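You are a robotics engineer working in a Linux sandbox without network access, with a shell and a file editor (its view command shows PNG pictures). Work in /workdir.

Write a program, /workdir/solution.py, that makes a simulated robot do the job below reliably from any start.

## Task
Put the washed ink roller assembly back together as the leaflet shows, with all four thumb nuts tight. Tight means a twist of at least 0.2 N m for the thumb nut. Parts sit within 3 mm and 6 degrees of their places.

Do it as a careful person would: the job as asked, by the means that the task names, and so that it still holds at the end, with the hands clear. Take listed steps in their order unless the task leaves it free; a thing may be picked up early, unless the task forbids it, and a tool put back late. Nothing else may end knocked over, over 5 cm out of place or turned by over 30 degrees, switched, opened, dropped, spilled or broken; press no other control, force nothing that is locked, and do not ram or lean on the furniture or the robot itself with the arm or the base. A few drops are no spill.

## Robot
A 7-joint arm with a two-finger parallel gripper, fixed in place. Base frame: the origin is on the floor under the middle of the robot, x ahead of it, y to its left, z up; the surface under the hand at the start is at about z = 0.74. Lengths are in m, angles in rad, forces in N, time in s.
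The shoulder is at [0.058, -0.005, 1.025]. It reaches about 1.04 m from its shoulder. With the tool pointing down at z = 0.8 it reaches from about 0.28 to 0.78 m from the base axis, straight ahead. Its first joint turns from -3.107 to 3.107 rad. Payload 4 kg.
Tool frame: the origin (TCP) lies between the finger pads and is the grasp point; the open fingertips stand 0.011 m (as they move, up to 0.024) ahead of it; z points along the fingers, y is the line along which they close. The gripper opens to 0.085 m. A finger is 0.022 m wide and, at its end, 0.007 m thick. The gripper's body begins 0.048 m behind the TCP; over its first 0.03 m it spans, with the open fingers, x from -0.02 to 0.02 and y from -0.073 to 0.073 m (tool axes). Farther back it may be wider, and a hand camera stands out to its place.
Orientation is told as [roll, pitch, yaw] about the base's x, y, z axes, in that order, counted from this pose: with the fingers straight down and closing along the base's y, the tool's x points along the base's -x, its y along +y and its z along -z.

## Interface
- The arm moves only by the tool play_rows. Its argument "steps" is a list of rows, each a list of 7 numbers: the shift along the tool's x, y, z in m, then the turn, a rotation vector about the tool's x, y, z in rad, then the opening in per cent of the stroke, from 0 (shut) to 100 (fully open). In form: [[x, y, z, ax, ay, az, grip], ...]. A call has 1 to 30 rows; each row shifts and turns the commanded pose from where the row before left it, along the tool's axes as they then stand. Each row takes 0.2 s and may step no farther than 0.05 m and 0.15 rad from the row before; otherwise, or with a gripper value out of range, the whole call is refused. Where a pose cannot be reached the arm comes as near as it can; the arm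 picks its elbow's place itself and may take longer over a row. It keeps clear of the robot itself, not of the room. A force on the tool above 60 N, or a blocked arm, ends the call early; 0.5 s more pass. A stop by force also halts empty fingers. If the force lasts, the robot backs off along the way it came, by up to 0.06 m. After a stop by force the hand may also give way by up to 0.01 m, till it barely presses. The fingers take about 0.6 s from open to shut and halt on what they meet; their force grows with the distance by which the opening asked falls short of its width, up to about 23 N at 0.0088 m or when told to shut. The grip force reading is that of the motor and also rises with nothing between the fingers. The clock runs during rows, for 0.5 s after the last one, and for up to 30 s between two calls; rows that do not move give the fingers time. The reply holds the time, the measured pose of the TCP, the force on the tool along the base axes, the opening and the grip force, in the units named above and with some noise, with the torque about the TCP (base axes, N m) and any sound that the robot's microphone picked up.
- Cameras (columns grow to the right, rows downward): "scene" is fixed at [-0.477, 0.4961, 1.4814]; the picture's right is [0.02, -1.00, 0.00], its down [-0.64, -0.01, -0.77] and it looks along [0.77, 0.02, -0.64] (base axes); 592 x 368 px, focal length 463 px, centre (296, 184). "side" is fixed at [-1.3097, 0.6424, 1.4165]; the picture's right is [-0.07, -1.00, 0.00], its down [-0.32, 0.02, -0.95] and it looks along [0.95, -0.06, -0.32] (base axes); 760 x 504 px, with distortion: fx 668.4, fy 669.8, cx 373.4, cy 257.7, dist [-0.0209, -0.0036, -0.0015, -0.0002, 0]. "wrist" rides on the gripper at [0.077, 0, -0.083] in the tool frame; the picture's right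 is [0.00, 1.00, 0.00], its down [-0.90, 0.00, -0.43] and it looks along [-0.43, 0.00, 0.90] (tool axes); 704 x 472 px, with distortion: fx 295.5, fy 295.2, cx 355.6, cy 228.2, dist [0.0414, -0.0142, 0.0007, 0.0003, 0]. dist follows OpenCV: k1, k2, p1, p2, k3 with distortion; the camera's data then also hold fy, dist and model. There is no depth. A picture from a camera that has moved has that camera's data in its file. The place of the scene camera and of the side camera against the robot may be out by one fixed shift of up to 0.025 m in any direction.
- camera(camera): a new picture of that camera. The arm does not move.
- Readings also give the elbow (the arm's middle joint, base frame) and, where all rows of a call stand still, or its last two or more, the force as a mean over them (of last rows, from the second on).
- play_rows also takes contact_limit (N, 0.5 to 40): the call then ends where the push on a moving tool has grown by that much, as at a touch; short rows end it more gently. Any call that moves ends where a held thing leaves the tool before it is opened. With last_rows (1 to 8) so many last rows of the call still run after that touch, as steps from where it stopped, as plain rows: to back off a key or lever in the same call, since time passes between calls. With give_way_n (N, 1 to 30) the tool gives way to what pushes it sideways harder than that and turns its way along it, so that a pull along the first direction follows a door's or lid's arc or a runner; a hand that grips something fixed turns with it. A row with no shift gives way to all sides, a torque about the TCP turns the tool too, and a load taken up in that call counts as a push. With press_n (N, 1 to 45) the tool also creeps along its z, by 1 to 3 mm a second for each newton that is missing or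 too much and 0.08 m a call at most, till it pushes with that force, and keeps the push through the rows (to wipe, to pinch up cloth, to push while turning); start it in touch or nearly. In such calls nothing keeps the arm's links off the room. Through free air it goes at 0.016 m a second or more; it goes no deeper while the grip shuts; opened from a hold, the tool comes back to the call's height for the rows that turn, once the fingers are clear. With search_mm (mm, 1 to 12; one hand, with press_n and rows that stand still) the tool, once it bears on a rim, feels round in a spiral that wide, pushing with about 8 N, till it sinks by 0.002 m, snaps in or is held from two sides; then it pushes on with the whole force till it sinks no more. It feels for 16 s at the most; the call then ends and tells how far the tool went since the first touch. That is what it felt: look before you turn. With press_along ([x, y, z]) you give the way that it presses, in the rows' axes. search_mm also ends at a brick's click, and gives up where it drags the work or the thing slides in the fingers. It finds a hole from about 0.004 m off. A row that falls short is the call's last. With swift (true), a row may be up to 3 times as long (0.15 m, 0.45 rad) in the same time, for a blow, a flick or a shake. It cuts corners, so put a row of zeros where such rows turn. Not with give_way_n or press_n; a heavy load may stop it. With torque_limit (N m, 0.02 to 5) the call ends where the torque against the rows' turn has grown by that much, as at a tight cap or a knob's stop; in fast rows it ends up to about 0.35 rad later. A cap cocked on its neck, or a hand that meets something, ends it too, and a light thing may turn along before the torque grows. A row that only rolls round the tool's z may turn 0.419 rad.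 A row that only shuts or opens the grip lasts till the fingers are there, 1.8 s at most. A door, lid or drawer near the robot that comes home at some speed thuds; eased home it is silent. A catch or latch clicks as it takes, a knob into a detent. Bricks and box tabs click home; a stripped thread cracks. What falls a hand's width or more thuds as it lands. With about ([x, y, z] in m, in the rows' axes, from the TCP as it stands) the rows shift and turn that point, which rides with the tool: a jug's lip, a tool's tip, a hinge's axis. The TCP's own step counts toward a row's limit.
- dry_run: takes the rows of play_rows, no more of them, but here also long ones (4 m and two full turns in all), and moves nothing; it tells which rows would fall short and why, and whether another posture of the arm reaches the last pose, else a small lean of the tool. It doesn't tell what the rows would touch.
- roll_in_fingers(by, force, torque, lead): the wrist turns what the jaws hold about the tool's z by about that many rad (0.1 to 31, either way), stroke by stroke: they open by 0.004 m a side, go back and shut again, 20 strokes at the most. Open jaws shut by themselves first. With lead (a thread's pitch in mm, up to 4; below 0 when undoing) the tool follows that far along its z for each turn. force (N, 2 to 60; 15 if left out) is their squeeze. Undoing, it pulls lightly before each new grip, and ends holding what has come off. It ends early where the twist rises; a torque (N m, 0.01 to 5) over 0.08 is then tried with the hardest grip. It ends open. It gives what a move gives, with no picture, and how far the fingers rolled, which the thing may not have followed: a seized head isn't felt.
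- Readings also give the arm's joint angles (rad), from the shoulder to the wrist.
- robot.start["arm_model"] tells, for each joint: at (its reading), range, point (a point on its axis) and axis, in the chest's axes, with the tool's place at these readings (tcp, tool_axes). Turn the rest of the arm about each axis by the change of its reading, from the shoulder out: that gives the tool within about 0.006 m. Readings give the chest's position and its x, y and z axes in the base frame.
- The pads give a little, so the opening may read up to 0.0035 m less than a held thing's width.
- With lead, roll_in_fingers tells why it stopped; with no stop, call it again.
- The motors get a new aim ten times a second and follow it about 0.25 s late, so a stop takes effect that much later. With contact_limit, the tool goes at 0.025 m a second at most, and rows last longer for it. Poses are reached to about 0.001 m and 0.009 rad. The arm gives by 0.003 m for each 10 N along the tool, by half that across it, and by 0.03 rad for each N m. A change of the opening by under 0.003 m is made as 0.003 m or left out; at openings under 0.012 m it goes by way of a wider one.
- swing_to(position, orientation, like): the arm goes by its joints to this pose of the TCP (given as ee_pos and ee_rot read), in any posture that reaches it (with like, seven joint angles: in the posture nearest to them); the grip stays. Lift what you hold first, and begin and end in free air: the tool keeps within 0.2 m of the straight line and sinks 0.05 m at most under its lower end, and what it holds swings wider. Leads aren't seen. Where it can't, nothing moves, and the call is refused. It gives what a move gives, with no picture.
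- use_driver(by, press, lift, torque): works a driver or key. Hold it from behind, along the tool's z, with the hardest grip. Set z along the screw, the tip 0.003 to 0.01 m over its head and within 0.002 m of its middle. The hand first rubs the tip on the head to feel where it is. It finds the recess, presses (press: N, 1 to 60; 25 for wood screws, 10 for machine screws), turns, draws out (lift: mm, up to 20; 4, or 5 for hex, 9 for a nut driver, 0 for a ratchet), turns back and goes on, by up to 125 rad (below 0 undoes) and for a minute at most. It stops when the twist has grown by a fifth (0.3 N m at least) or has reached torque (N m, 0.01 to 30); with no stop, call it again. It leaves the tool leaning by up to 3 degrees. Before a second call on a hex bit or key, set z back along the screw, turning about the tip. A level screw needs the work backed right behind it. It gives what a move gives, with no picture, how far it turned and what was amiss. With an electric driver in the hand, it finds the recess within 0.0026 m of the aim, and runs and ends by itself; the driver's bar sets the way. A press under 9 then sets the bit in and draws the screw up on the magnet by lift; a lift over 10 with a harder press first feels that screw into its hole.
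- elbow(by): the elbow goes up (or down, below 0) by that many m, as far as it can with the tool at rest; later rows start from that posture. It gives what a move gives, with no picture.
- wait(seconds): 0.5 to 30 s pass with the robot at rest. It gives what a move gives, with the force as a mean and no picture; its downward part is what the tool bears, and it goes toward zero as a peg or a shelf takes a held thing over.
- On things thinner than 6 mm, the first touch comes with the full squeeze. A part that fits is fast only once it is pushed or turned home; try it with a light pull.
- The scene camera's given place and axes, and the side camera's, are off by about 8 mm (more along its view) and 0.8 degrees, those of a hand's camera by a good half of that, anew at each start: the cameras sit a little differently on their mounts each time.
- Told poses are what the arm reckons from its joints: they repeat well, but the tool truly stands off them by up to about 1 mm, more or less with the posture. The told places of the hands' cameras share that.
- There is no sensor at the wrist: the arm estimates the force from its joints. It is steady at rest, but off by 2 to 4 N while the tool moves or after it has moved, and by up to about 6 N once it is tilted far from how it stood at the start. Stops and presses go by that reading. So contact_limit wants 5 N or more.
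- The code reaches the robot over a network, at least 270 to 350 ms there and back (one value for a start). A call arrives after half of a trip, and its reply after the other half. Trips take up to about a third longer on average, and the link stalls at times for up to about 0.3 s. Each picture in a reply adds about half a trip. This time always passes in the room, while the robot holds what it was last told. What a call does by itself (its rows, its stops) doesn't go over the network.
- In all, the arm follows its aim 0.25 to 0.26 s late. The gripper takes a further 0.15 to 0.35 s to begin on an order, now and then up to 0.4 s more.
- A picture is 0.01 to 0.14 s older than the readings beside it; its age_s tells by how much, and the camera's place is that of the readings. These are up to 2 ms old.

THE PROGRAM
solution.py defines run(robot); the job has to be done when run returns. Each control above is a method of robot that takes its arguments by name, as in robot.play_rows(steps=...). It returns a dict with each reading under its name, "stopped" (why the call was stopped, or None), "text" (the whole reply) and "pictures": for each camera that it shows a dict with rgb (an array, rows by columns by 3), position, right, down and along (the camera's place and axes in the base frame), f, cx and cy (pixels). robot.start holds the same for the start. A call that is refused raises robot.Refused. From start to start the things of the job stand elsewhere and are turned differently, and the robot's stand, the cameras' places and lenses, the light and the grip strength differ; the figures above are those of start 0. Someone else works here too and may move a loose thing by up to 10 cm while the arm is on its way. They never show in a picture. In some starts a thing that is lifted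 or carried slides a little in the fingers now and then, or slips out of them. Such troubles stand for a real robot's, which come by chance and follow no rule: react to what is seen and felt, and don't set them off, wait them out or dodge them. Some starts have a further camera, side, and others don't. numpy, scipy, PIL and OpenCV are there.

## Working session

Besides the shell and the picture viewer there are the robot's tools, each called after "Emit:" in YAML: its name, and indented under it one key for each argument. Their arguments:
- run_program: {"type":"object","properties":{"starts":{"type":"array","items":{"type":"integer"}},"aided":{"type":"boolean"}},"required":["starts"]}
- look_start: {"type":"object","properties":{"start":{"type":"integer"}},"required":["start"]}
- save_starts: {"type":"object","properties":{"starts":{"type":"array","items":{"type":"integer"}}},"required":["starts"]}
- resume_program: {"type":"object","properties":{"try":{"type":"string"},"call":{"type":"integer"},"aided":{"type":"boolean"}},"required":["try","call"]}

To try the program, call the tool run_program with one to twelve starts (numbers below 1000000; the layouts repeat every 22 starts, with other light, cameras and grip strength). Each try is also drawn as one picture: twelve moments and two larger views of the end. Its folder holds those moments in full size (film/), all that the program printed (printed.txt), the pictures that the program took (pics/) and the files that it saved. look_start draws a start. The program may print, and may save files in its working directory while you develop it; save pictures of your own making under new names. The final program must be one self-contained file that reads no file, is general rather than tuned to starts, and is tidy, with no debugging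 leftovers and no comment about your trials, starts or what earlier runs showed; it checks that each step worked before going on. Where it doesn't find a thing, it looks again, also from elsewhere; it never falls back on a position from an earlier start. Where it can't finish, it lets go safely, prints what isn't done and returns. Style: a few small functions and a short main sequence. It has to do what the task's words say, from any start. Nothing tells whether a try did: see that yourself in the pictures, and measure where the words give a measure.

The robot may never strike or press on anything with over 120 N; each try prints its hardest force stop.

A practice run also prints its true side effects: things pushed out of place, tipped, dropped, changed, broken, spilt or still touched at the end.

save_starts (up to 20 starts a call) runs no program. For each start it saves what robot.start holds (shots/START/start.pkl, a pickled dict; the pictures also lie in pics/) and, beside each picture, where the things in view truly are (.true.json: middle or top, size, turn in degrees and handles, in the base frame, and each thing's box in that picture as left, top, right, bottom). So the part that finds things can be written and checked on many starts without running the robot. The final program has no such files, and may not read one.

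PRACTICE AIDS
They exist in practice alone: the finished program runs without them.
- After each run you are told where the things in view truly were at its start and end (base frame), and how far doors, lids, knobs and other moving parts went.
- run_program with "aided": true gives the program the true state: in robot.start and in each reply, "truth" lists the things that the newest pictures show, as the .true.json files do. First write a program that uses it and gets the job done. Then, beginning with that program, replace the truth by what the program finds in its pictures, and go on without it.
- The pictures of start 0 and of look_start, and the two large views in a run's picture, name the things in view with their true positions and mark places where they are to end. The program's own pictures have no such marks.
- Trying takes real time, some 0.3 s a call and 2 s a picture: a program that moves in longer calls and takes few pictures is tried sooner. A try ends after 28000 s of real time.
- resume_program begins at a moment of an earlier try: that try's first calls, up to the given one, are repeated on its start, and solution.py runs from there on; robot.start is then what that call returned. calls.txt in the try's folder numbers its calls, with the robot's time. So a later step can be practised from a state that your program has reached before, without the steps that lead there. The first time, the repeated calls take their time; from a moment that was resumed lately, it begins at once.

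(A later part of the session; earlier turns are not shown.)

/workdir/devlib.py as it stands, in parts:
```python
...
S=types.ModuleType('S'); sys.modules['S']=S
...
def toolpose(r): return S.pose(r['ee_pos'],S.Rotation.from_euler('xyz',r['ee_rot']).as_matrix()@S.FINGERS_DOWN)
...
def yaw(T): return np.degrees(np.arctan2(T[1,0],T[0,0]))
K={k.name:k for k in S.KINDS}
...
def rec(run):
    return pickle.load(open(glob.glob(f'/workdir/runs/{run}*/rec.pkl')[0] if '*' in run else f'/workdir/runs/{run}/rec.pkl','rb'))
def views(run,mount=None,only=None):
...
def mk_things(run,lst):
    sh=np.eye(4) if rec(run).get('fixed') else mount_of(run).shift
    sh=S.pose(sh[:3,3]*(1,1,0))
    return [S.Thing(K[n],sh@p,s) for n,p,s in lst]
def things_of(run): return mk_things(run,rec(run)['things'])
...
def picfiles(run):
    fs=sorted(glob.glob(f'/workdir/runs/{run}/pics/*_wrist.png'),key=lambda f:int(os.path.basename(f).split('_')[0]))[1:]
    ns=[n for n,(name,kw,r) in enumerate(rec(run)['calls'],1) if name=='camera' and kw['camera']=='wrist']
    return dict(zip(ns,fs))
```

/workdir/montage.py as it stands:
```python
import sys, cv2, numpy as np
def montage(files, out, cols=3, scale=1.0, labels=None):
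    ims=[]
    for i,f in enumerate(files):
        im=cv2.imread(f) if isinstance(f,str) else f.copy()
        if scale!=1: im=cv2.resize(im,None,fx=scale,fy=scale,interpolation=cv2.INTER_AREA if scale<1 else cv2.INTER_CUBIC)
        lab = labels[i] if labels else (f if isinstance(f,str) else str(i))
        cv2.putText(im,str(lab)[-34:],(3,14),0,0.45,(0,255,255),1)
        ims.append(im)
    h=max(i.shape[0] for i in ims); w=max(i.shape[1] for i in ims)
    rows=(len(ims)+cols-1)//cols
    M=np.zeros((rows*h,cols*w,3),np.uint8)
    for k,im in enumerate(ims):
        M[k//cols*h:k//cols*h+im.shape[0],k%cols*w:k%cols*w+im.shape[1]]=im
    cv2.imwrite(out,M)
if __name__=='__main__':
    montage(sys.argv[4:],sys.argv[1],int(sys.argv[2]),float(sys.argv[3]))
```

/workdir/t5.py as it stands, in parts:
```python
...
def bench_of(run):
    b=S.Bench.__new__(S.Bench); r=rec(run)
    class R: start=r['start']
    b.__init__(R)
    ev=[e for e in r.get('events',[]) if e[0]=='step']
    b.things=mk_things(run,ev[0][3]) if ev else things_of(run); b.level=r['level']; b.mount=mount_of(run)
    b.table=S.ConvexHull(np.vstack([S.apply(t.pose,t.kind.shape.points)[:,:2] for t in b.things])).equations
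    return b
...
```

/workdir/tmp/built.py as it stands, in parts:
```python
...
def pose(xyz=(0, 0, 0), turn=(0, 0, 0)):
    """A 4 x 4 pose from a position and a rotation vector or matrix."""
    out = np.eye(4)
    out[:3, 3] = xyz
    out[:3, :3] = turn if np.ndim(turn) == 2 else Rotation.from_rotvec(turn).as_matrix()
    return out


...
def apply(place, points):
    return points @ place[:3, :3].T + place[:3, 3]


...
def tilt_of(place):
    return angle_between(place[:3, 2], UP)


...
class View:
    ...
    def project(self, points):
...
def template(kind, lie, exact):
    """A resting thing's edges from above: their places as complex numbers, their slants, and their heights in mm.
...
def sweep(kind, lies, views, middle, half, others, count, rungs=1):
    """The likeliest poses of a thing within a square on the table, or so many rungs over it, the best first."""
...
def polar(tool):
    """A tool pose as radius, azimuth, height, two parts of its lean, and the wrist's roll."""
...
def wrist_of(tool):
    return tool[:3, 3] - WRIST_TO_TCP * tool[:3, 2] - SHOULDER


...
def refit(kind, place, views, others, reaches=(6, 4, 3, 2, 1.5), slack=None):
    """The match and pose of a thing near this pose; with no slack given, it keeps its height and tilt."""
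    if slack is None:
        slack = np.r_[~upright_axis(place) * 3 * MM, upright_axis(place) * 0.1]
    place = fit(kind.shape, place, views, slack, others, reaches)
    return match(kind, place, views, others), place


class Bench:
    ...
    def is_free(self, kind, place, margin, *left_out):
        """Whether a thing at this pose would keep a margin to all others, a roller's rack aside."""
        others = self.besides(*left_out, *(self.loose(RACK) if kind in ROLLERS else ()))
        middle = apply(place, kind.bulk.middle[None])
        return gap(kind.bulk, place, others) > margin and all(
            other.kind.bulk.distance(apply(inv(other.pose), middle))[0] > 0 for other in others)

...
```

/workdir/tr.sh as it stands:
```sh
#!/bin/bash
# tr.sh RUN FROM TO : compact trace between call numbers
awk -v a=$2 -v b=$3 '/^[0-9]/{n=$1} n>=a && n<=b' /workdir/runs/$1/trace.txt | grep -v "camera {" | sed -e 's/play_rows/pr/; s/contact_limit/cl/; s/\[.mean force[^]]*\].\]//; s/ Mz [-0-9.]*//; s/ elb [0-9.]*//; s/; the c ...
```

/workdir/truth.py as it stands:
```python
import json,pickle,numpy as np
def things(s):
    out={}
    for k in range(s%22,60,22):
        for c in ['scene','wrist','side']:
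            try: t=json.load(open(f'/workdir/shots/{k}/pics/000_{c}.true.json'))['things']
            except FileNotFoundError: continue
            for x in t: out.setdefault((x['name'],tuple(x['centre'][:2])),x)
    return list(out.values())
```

```bash
cd /workdir; cat > t26.py <<'EOF'
from devlib import *
# args run:call:x,y,z  -> crops of the 4 views after that call
ims=[];lab=[]
for a in sys.argv[1:]:
    run,n,c=a.split(':'); n=int(n); c=np.array(eval(c))
    ns=[k for k in picfiles(run) if k>=n][:4]
    for k,v in views(run,only=set(ns)).items():
        p=v.project(c[None])[0].astype(int)
        im=cv2.copyMakeBorder(v.rgb[...,::-1],400,400,400,400,0)[p[1]+325:p[1]+475,p[0]+325:p[0]+475]
        ims.append(cv2.resize(im[::-1,::-1],(215,215))); lab.append('%s/%d'%(run[9:],k))
montage(ims,'tmp/a.png',8,1,lab)
EOF
for s in 58 62 63 65 46 56 54; do echo $s; grep -A3 "FORCED\|left the" runs/019_start$s/trace.txt | grep "^[0-9]" | cut -d' ' -f1 | tr '\n' ' '; done
```

```text
58
36 62
49 63
87 170 65
124 46
97 56
33 34 84 85 54
50 
```

```bash
cd /workdir; ./tr.sh 019_start60 84 125 210 | grep -v "^[0-9]* pr [0-9]*  t" | head -50; echo; ./tr.sh 019_start61 49 112 230 | tail -52
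```

```text
   # closer bronze bearing (0.3652 0.5496 0.7525 y140.0) tilt 90 TRUE base[ 1.3 -0.4  0.5] tool[ 0.9 -1.  -0.5] tilt 90 cpu 7
   # == pick bronze bearing(0.0562 0.5570 0.7398 y84.2) lean 0
   # see bronze bearing (0.0569 0.5567 0.7398 y84.4) d(-0.3 -0.7 -0.0)mm (0.0 0.0 0.2)deg match 0.73
94 pr 7 {'cl': 7} t269 [0.0564 0.5559 0.7781] F [-1.8, 0.6, 0.6] op 35.7 q3,7 0.04 -0.06  
   # feel short -1.7 d(-0.8 -0.4 1.7)mm (0.1 -0.2 -0.3)deg
   # == set_down 
   # held bronze bearing shift (0.0 0.5 0.4) turn 0.0 match 0.73 TRUE base[ 0.4 -0.6  0.6] tool[-0.6  0.4 -0.6] tilt 0
99 pr 6 {'cl': 7} t278 [0.0734 0.5392 0.7789] F [-1.0, -1.0, 2.3] op 25.8 q3,7 0.03 0.05  
   # feel short 1.7 d(-0.1 0.7 -1.7)mm (-0.1 0.2 -0.3)deg
   # == find_near bronze bearing 
   # find bronze bearing [('(0.0728 0.5400 0.7398 y90.4)', 'tilt 0', 0.65)] cpu 4.1
   # == look_closer bronze bearing(0.0728 0.5400 0.7398 y90.4)
   # closer bronze bearing (0.0728 0.5399 0.7392 y89.9) tilt 0 TRUE base[1.2 0.1 0.8] tool[ 0.9 -0.8 -0.8] tilt 0 cpu 7
   # == pick bronze bearing(0.0728 0.5399 0.7392 y89.9) lean 0
   # see bronze bearing (0.0730 0.5400 0.7392 y90.7) d(0.0 -0.2 -0.0)mm (0.0 0.0 0.7)deg match 0.75
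122 pr 7 {'cl': 7} t346 [0.0734 0.5398 0.778 ] F [-0.2, -1.3, 3.2] op 36.5 q3,7 -0.01 0.04  
   # feel short -1.3 d(-0.2 0.4 1.3)mm (-0.0 -0.1 -0.2)deg
   # == set_down 

76 pr 3  t216 [0.2039 0.3938 0.874 ] F [-0.1, -0.1, -2.9] op 46.0 q3,7 0.15 -0.08  
   # == find_near bronze bearing 
77 pr 20  t221 [0.1471 0.3901 0.9077] F [-0.7, -0.5, -0.5] op 85.2 q3,7 -0.49 1.87  
79 pr 12  t225 [0.1702 0.4429 0.9086] F [-1.2, -1.5, -0.6] op 85.2 q3,7 -0.07 0.65  
81 pr 13  t229 [0.2263 0.4249 0.909 ] F [-1.7, -0.1, -2.0] op 85.2 q3,7 0.31 -0.52  
83 pr 12  t233 [0.2148 0.3683 0.9086] F [0.4, 0.2, -0.8] op 85.2 q3,7 0.69 -1.76  
   # find bronze bearing [('(0.1884 0.4039 0.7492 y157.4)', 'tilt 90', 0.63)] cpu 3.5
   # == look_closer bronze bearing(0.1884 0.4039 0.7492 y157.4)
85 pr 30  t244 [0.2041 0.3898 0.8702] F [-2.0, -1.8, -1.7] op 85.2 q3,7 -0.28 1.30  
86 pr 8  t246 [0.2017 0.3934 0.8305] F [-1.8, -0.4, -0.5] op 85.2 q3,7 -0.43 1.86  
88 pr 16  t251 [0.2032 0.3967 0.8311] F [0.9, -0.5, -0.4] op 85.2 q3,7 -0.06 0.72  
90 pr 17  t256 [0.2058 0.3955 0.8317] F [-1.1, 0.4, -0.6] op 85.2 q3,7 0.31 -0.50  
92 pr 16  t260 [0.2053 0.3936 0.8309] F [-0.8, -1.4, -1.6] op 85.2 q3,7 0.70 -1.66  
   # closer bronze bearing (0.1884 0.4039 0.7487 y83.4) tilt 90 TRUE base[0.1 0.2 0.3] tool[-0.1 -0.2 -0.3] tilt 90 cpu 7
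   # == pick bronze bearing(0.1884 0.4039 0.7487 y83.4) lean 32
94 pr 15  t272 [0.2388 0.3733 0.8228] F [0.0, -0.7, 0.9] op 36.4 q3,7 0.38 -0.52  
   # see bronze bearing (0.1878 0.4039 0.7487 y83.5) d(0.0 -0.2 -0.5)mm (-0.1 -0.0 -0.0)deg match 0.68
96 pr 7 {'cl': 7} t276 [0.2097 0.3923 0.7675] F [0.9, -0.5, 0.1] op 36.4 q3,7 0.30 -0.45  
   # feel short 0.1 d(0.1 -1.1 -0.2)mm (0.2 0.3 0.1)deg
97 pr 1  t278 [0.2096 0.3924 0.7675] F [1.1, -0.3, 0.0] op 26.0 q3,7 0.30 -0.45  
98 pr 4  t280 [0.2097 0.3923 0.7972] F [0.3, -0.6, -3.2] op 26.0 q3,7 0.34 -0.51  
   # == set_down 
99 pr 30  t287 [0.7073 0.0494 0.8772] F [0.2, -0.4, -2.1] op 26.0 q3,7 -0.05 2.07 stopped in row 30: the arm was blocked (hand on something outside) ['the wrist leant on something, up to 67 N', 'hardest press of base, trunk or arm
100 elbow 0 {'by': 0.3} t288 [0.7073 0.0493 0.8772] F [0.4, -0.5, -2.4] op 26.0 q3,7 -0.05 2.07  ['out of reach, approached as far as the arm can: row 1', 'hardest press of base, trunk or arm so far: 66 N', 'stops so far: 1']
   # !! Trouble in set_down the arm stopped on its way: stopped in row 30: the arm was blocked (hand on something outside)
   # == set_down
101 pr 5  t290 [0.7063 0.0444 0.877 ] F [0.3, -0.8, -1.7] op 26.0 q3,7 -0.06 2.08 stopped in row 3: the arm was blocked (hand on something outside) ['the wrist leant on something, up to 44 N', 'hardest press of base, trunk or arm 
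102 elbow 0 {'by': 0.3} t292 [0.7062 0.0442 0.8768] F [0.3, -0.6, -1.9] op 26.0 q3,7 -0.06 2.08  ['out of reach, approached as far as the arm can: row 1', 'hardest press of base, trunk or arm so far: 66 N', 'stops so far: 2']
   # !! Trouble in set_down the arm stopped on its way: stopped in row 3: the arm was blocked (hand on something outside)
   # == set_down
103 pr 5  t294 [0.7047 0.0446 0.8771] F [-0.1, -0.2, -1.4] op 26.0 q3,7 -0.06 2.08 stopped in row 2: the arm was blocked (hand on something outside) ['the wrist leant on something, up to 29 N', 'hardest press of base, trunk or arm
104 elbow 0 {'by': 0.3} t295 [0.7048 0.0443 0.877 ] F [-0.1, 0.5, -2.3] op 26.0 q3,7 -0.06 2.08  ['out of reach, approached as far as the arm can: row 1', 'hardest press of base, trunk or arm so far: 66 N', 'stops so far: 3']
   # !! Trouble in set_down the arm stopped on its way: stopped in row 2: the arm was blocked (hand on something outside)
   # == set_down
105 pr 5  t297 [0.7049 0.0442 0.8768] F [-0.2, -1.8, -0.6] op 26.0 q3,7 -0.07 2.08 stopped in row 3: the arm was blocked (hand on something outside) ['the wrist leant on something, up to 44 N', 'hardest press of base, trunk or arm
106 elbow 0 {'by': 0.3} t298 [0.7048 0.044  0.8767] F [-0.2, -1.8, -0.6] op 26.0 q3,7 -0.07 2.08  ['out of reach, approached as far as the arm can: row 1', 'hardest press of base, trunk or arm so far: 66 N', 'stops so far: 4']
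   # !! Trouble in set_down the arm stopped on its way: stopped in row 3: the arm was blocked (hand on something outside)
   # == set_down
107 pr 5  t300 [0.7043 0.0444 0.8763] F [-0.3, -2.0, -3.8] op 26.0 q3,7 -0.07 2.08 stopped in row 2: the arm was blocked (hand on something outside) ['the wrist leant on something, up to 43 N', 'hardest press of base, trunk or arm
108 elbow 0 {'by': 0.3} t301 [0.7043 0.0444 0.876 ] F [-1.3, -2.0, -3.5] op 26.0 q3,7 -0.07 2.08  ['out of reach, approached as far as the arm can: row 1', 'hardest press of base, trunk or arm so far: 66 N', 'stops so far: 5']
   # !! Trouble in set_down the arm stopped on its way: stopped in row 2: the arm was blocked (hand on something outside)
   # == set_down
109 pr 7  t304 [0.704  0.0425 0.8765] F [1.3, 1.0, -2.8] op 26.0 q3,7 -0.07 2.07 stopped in row 4: the arm was blocked (hand on something outside) ['the wrist leant on something, up to 87 N', 'hardest press of base, trunk or arm s
110 elbow 0 {'by': 0.3} t305 [0.7039 0.0426 0.8762] F [0.8, 0.9, -2.9] op 26.0 q3,7 -0.07 2.07  ['out of reach, approached as far as the arm can: row 1', 'hardest press of base, trunk or arm so far: 66 N', 'stops so far: 6']
   # !! Trouble in set_down the arm stopped on its way: stopped in row 4: the arm was blocked (hand on something outside)
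   # == set_down
111 pr 7  t307 [0.704  0.0429 0.8764] F [0.3, -1.1, -0.3] op 26.0 q3,7 -0.07 2.08 stopped in row 5: the arm was blocked (hand on something outside) ['the wrist leant on something, up to 46 N', 'hardest press of base, trunk or arm 
112 elbow 0 {'by': 0.3} t308 [0.7041 0.0427 0.8763] F [0.3, -1.1, -0.4] op 26.0 q3,7 -0.08 2.08  ['out of reach, approached as far as the arm can: row 1', 'hardest press of base, trunk or arm so far: 66 N', 'stops so far: 7']
   # !! Trouble in set_down the arm stopped on its way: stopped in row 5: the arm was blocked (hand on something outside)
   # !! Trouble in fit_part the bronze bearing could not be fitted
   # == leave
   # == set_down
```

```bash
cd /workdir; grep "^99 \|^118 \|^117 " runs/019_start61/trace.txt; python - <<'EOF'
from devlib import *
R=rec('019_start61'); r=R['calls'][98][2]; print(r['text']); T=toolpose(r); print(T.round(2), S.polar(T).round(2), S.wrist_of(T)+S.SHOULDER)
for t in things_of('019_start61'): print(t.kind.name,t.pose[:3,3].round(3),round(yaw(t.pose)))
EOF
ls runs/019_start61/film
```

```text
99 play_rows 30  t287 [0.7073 0.0494 0.8772] F [0.2, -0.4, -2.1] Mz -0.06 op 26.0 q3,7 -0.05 2.07 elb 1.17 stopped in row 30: the arm was blocked (hand on something outside); the commanded pose is now the measured one ['the wrist leant on something, up to 67 N', 'hardest press of base, trunk or arm so far: 66 N', 'stops so far: 1']
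117 play_rows 11  t315 [0.7091 0.0402 0.879 ] F [1.8, -1.1, -5.2] Mz 0.26 op 36.0 q3,7 -0.08 2.00 elb 1.15 stopped in row 3: the arm was blocked; the commanded pose is now the measured one ['the forearm leant on something, up to 49 N', 'hardest press of base, trunk or arm so far: 66 N', 'stops so far: 10, the hardest at 60 N']
118 elbow 0 {'by': 0.3} t316 [0.7087 0.0409 0.8815] F [0.2, 0.8, -1.2] Mz -0.1 op 36.4 q3,7 -0.09 2.00 elb 1.15  ['out of reach, approached as far as the arm can: row 1', 'the wrist leant on something, up to 13 N', 'hardest press of base, trunk or arm so far: 66 N', 'stops so far: 10, the hardest at 60 N']
clock: 287.1
ee_pos: [0.7073, 0.0494, 0.8772]
ee_rot: [-0.004, 1.012, -1.56]
wrist_force: [0.2, -0.4, -2.1]
moment: [0.04, 0.17, -0.06]
opening: 0.026
gripper_force: 34.6
joint angles: [-0.335, 1.232, -0.054, 0.747, -0.885, 1.599, 2.073]
elbow: [0.433, -0.1348, 1.165]
joints allow a turn about the tool's z of: [5.236, -1.047]
the wrist leant on something, up to 67 N
chest position: [0.0001, -0.0001, 1.0247]
chest axes: [[1.0, 0.0, 0.0], [0.0, 1.0, 0.0], [0.0, 0.0, 1.0]]
hardest press of base, trunk or arm so far: 66 N
stops so far: 1
stopped in row 30: the arm was blocked (hand on something outside); the commanded pose is now the measured one
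[[-0.01  1.   -0.01  0.71]
 [ 0.53  0.01  0.85  0.05]
 [ 0.85 -0.   -0.53  0.88]
 [ 0.    0.    0.    1.  ]] [ 0.65  0.08  0.88  1.01 -0.06  1.51] [ 0.71137763 -0.21341629  1.04155014]
roller frame [0.414 0.389 0.74 ] -31
leaflet [0.545 0.494 0.74 ] 45
rack [0.594 0.17  0.74 ] 123
rubber roller [0.594 0.17  0.769] 122
rubber roller [0.53  0.13  0.769] 122
copper roller [0.657 0.21  0.769] 123
drip pan [0.414 0.389 0.754] 149
keeper bar [0.317 0.552 0.74 ] 63
keeper bar [0.284 0.726 0.74 ] 123
bronze bearing [0.212 0.512 0.74 ] 116
bronze bearing [0.104 0.448 0.74 ] 47
bronze bearing [0.267 0.456 0.74 ] 71
nylon bearing [0.28  0.596 0.74 ] -40
nylon bearing [0.188 0.6   0.74 ] -39
thumb nut [ 0.661 -0.029  0.74 ] -48
thumb nut [0.789 0.166 0.74 ] -47
thumb nut [0.123 0.784 0.74 ] -47
thumb nut [0.108 0.527 0.74 ] -47
bronze bearing [0.711 0.054 0.853] 90
00_0s.png
01_13s.png
02_36s.png
03_50s.png
04_98s.png
05_126s.png
06_151s.png
07_177s.png
08_221s.png
09_246s.png
10_292s.png
11_317s.png
```

View /workdir/runs/019_start61/film.png

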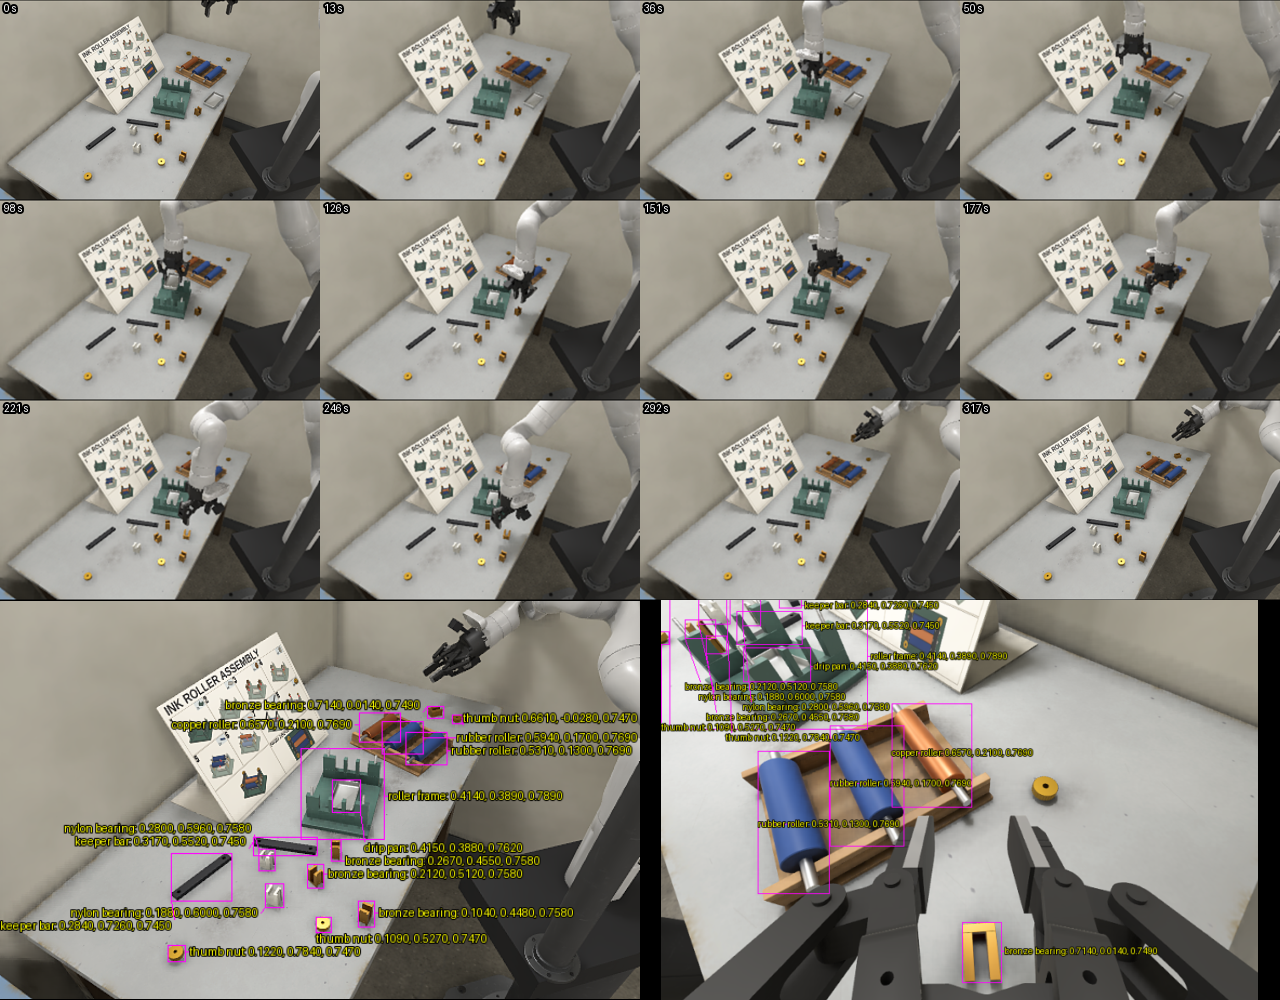

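```bash
cd /workdir; python t26.py 019_start58:37:0.554,0.142,0.781 019_start60:64:0.378,0.563,0.753 019_start62:50:0.479,0.432,0.772 019_start63:171:0.39,0.544,0.835 019_start65:125:0.518,0.348,0.829 019_start46:98:0.333,0.455,0.772 019_start56:85:0.358,0.441,0.772 019_start54:51:0.519,0.071,0.776; grep -B2 -A40 "FORCED DROP thumb" runs/019_start52/trace.txt | grep -v "camera" | cut -c1-200
```

```text
460 play_rows 1  t1214 [0.5323 0.3502 0.8795] F [-1.3, -1.0, 0.4] Mz -0.02 op 36.0 q3,7 0.16 0.03 elb 1.32  ['mean force: [-1.35, -1.06, 0.28]']
461 play_rows 1  t1215 [0.5323 0.3501 0.8795] F [-1.4, -1.1, 0.5] Mz -0.04 op 0.0 q3,7 0.16 0.03 elb 1.32  ['mean force: [-1.33, -1.06, 0.43]']
   # FORCED DROP thumb nut
   # !! Trouble in insert the thumb nut slipped out of the fingers
   # == find_near thumb nut 
462 play_rows 19  t1220 [0.4905 0.362  0.9095] F [-0.3, 0.4, -0.4] Mz 0.01 op 85.3 q3,7 -0.40 1.94 elb 1.33  
464 play_rows 12  t1224 [0.54   0.393  0.9073] F [-1.9, -0.1, 0.3] Mz -0.02 op 85.3 q3,7 -0.04 0.69 elb 1.30  
466 play_rows 13  t1228 [0.5751 0.3443 0.9092] F [-0.6, 0.5, 0.3] Mz 0.0 op 85.3 q3,7 0.28 -0.58 elb 1.30  
468 play_rows 12  t1231 [0.5319 0.3067 0.9093] F [-1.2, 0.4, -0.7] Mz 0.0 op 85.3 q3,7 0.64 -1.81 elb 1.33  
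   # find thumb nut [('(0.5201 0.4031 0.7539 y124.0)', 'tilt 180', 0.66)] cpu 1.9
   # == look_closer thumb nut(0.5201 0.4031 0.7539 y124.0)
470 play_rows 30  t1241 [0.5063 0.3888 0.8789] F [-1.4, -0.3, 0.7] Mz 0.01 op 85.3 q3,7 -0.24 1.23 elb 1.31  
471 play_rows 7  t1243 [0.4983 0.4076 0.8718] F [-1.8, -0.4, -0.3] Mz 0.02 op 85.3 q3,7 -0.44 1.94 elb 1.29  
473 play_rows 14  t1247 [0.5058 0.4113 0.8731] F [-0.9, 0.8, -0.2] Mz 0.01 op 85.3 q3,7 -0.10 0.66 elb 1.34  
475 play_rows 14  t1252 [0.5426 0.4019 0.8717] F [-1.0, -0.4, 0.4] Mz 0.04 op 85.3 q3,7 0.27 -0.59 elb 1.28  
477 play_rows 14  t1256 [0.5214 0.3938 0.8466] F [-0.9, 0.0, 0.4] Mz 0.06 op 85.3 q3,7 0.60 -1.87 elb 1.28  
   # closer thumb nut (0.5205 0.4030 0.7543 y137.1) tilt 180 TRUE base[-10.5 -59.   86.7] tool[ 57.6  16.  -86.8] tilt 0 cpu 3
   # == pick thumb nut(0.5205 0.4030 0.7543 y137.1) lean 0
479 play_rows 8  t1265 [0.52   0.4027 0.8373] F [-0.9, 0.7, 0.4] Mz 0.1 op 35.6 q3,7 0.65 -2.17 elb 1.26  
   # see thumb nut (0.5205 0.4029 0.7543 y136.6) d(-0.0 -0.1 0.0)mm (0.0 0.0 0.6)deg match 0.60
481 play_rows 7 {'contact_limit': 7} t1270 [0.5205 0.4033 0.7735] F [-1.8, 0.1, 0.9] Mz 0.09 op 35.6 q3,7 0.61 -2.15 elb 1.23  
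   # feel short 0.2 d(-0.4 0.1 -0.2)mm (-0.0 -0.2 -0.0)deg
482 play_rows 1  t1271 [0.5204 0.4034 0.7735] F [-1.8, 0.7, 0.8] Mz 0.09 op 15.6 q3,7 0.61 -2.15 elb 1.23  ['mean force: [-1.77, 0.33, 0.83]']
483 play_rows 1  t1273 [0.5204 0.4033 0.7735] F [-2.0, 0.1, 0.9] Mz 0.11 op 36.4 q3,7 0.61 -2.15 elb 1.23  ['mean force: [-1.93, 0.28, 0.86]']
484 play_rows 5  t1274 [0.5206 0.4028 0.8389] F [-1.3, -0.6, 0.0] Mz 0.04 op 36.4 q3,7 0.68 -2.16 elb 1.26  
   # !! Trouble in pick the thumb nut could not be gripped
485 play_rows 3  t1276 [0.5205 0.4029 0.8753] F [-2.2, 0.4, 0.0] Mz -0.1 op 36.4 q3,7 0.69 -2.19 elb 1.27  
   # == find_near thumb nut 
486 play_rows 30  t1283 [0.4873 0.4111 0.9013] F [-2.4, -0.4, -0.4] Mz 0.05 op 85.3 q3,7 -0.18 1.07 elb 1.32  
487 play_rows 8  t1286 [0.4783 0.4133 0.9094] F [-0.2, 1.1, 0.8] Mz -0.03 op 85.3 q3,7 -0.43 1.93 elb 1.32  
489 play_rows 12  t1289 [0.5273 0.4716 0.9619] F [-1.4, -0.1, 0.3] Mz -0.12 op 85.3 q3,7 -0.12 0.65 elb 1.25  
491 play_rows 20  t1295 [0.5642 0.4012 0.909 ] F [-2.0, 0.1, 0.4] Mz 0.01 op 85.3 q3,7 0.23 -0.61 elb 1.28  
```

View /workdir/tmp/a.png

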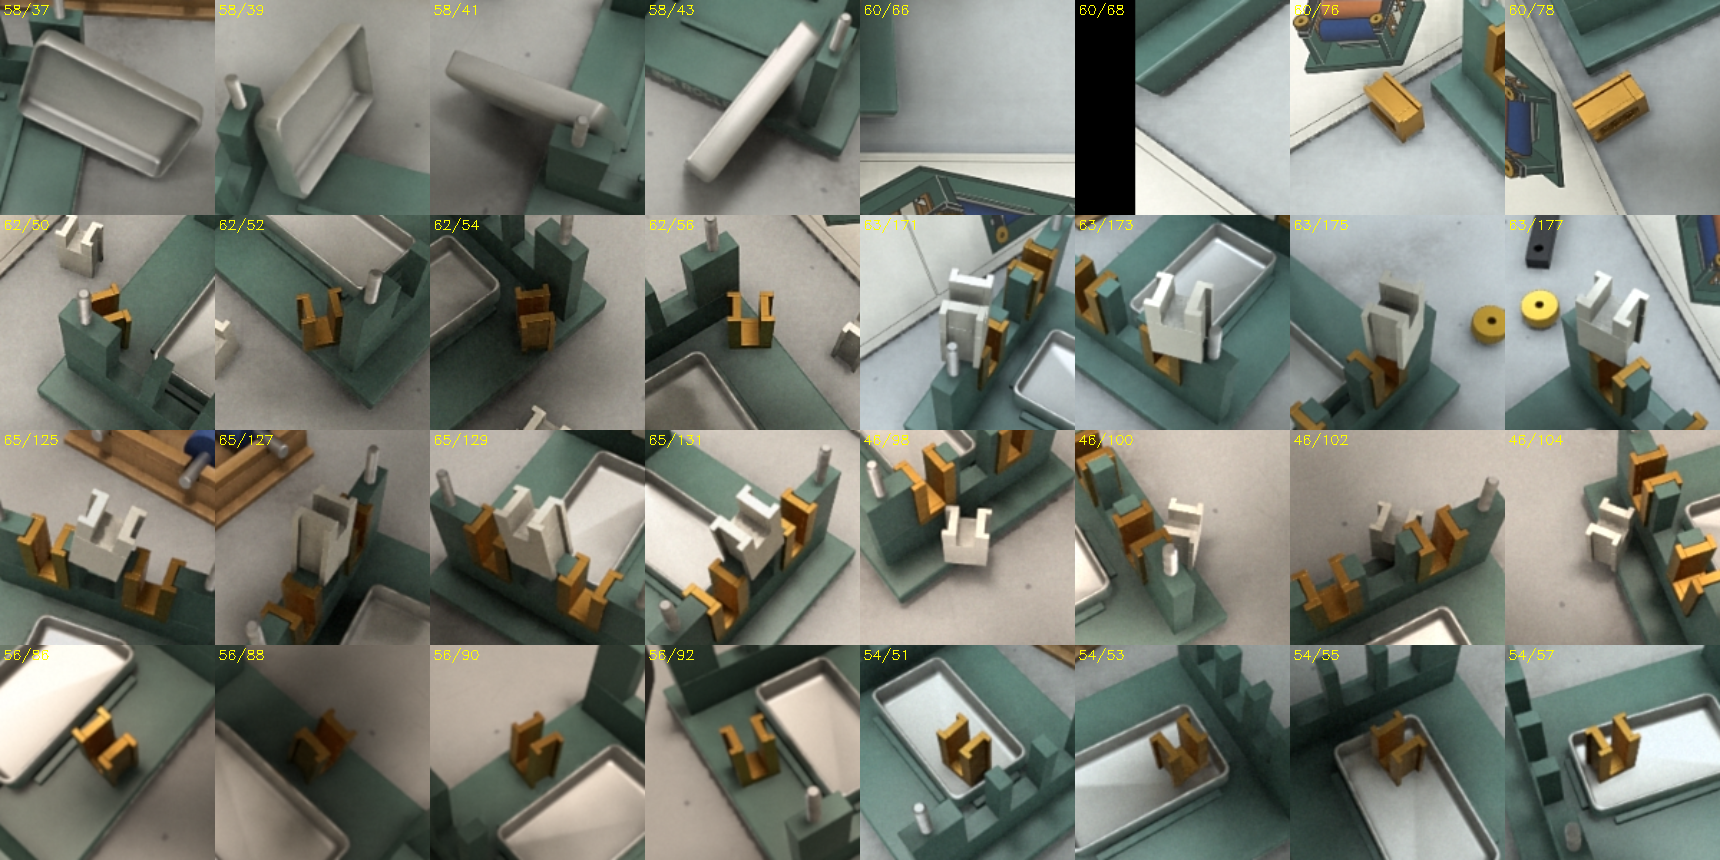

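```bash
cd /workdir; cat > t27.py <<'EOF'
from t5 import *
CASES=[('019_start56',85,'bronze bearing',(0.358,0.441,0.772)),('019_start54',51,'bronze bearing',(0.519,0.071,0.776)),('019_start63',171,'nylon bearing',(0.39,0.544,0.835)),('019_start65',125,'nylon bearing',(0.518,0.348,0.829)),
 ('019_start46',98,'nylon bearing',(0.333,0.455,0.772)),('019_start62',50,'bronze bearing',(0.479,0.432,0.772)),('019_start58',37,'drip pan',(0.554,0.142,0.781))]
def case(run,n):
    b=bench_of(run); e=[e for e in rec(run)['events'] if e[0]=='step' and e[2]=='find_near' and e[1]>=n-3][0]
    b.things=mk_things(run,e[3]); ns=[k for k in picfiles(run) if k>e[1]][:4]
    return b,list(views(run,only=set(ns)).values()),np.array(rec(run)['calls'][e[1]-1][2]['ee_pos'])
if __name__=='__main__':
  for run,n,name,c in CASES[int(sys.argv[1]):int(sys.argv[2])]:
    b,V,p=case(run,n); k=K[name]; c=np.array(c); T=b.things
    G=S.sweep(k,[S.pose()],V,np.r_[p[:2],b.level],.12,T,30,16)
    near=[(i,g) for i,g in enumerate(G) if np.linalg.norm(S.apply(g,k.bulk.middle)-c)<.012][:3]; out=[]
    for i,g in near:
        s,q=S.refit(k,g,V,T,(4,3,2,1.5),S.FREE); out.append('#%d e%.0f>%.2f e%.0f free %s'%(i,1000*np.linalg.norm(S.apply(g,k.bulk.middle)-c),s,1000*np.linalg.norm(S.apply(q,k.bulk.middle)-c),b.is_free(k,q,-.006)))
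    G=S.sweep(k,k.leanings,V,np.r_[p[:2],b.level],.12,T,len(k.leanings)*2,16)
    print(run,len(V),len(S.template(k,S.pose(),True)[0]),' | '.join(out),'ALL',[(i,round(np.degrees(S.tilt_of(g)))) for i,g in enumerate(G) if np.linalg.norm(S.apply(g,k.bulk.middle)-c)<.012][:6],flush=True)
EOF
(python t27.py 0 3 > tmp/s1.txt &); python t27.py 3 6; sleep 5; cat tmp/s1.txt
```

```text
019_start65 4 64 #1 e5>0.32 e3 free True ALL []
019_start46 4 64 #0 e2>0.61 e1 free True ALL [(33, 0)]
019_start62 4 64 #0 e3>0.56 e1 free True ALL [(0, 0), (4, 150), (5, 150), (6, 30), (12, 150), (15, 120)]
019_start56 4 64 #2 e3>0.48 e1 free True ALL [(100, 0)]
019_start54 4 64 #0 e1>0.51 e1 free True ALL [(89, 180), (99, 180), (123, 90), (124, 0)]
```

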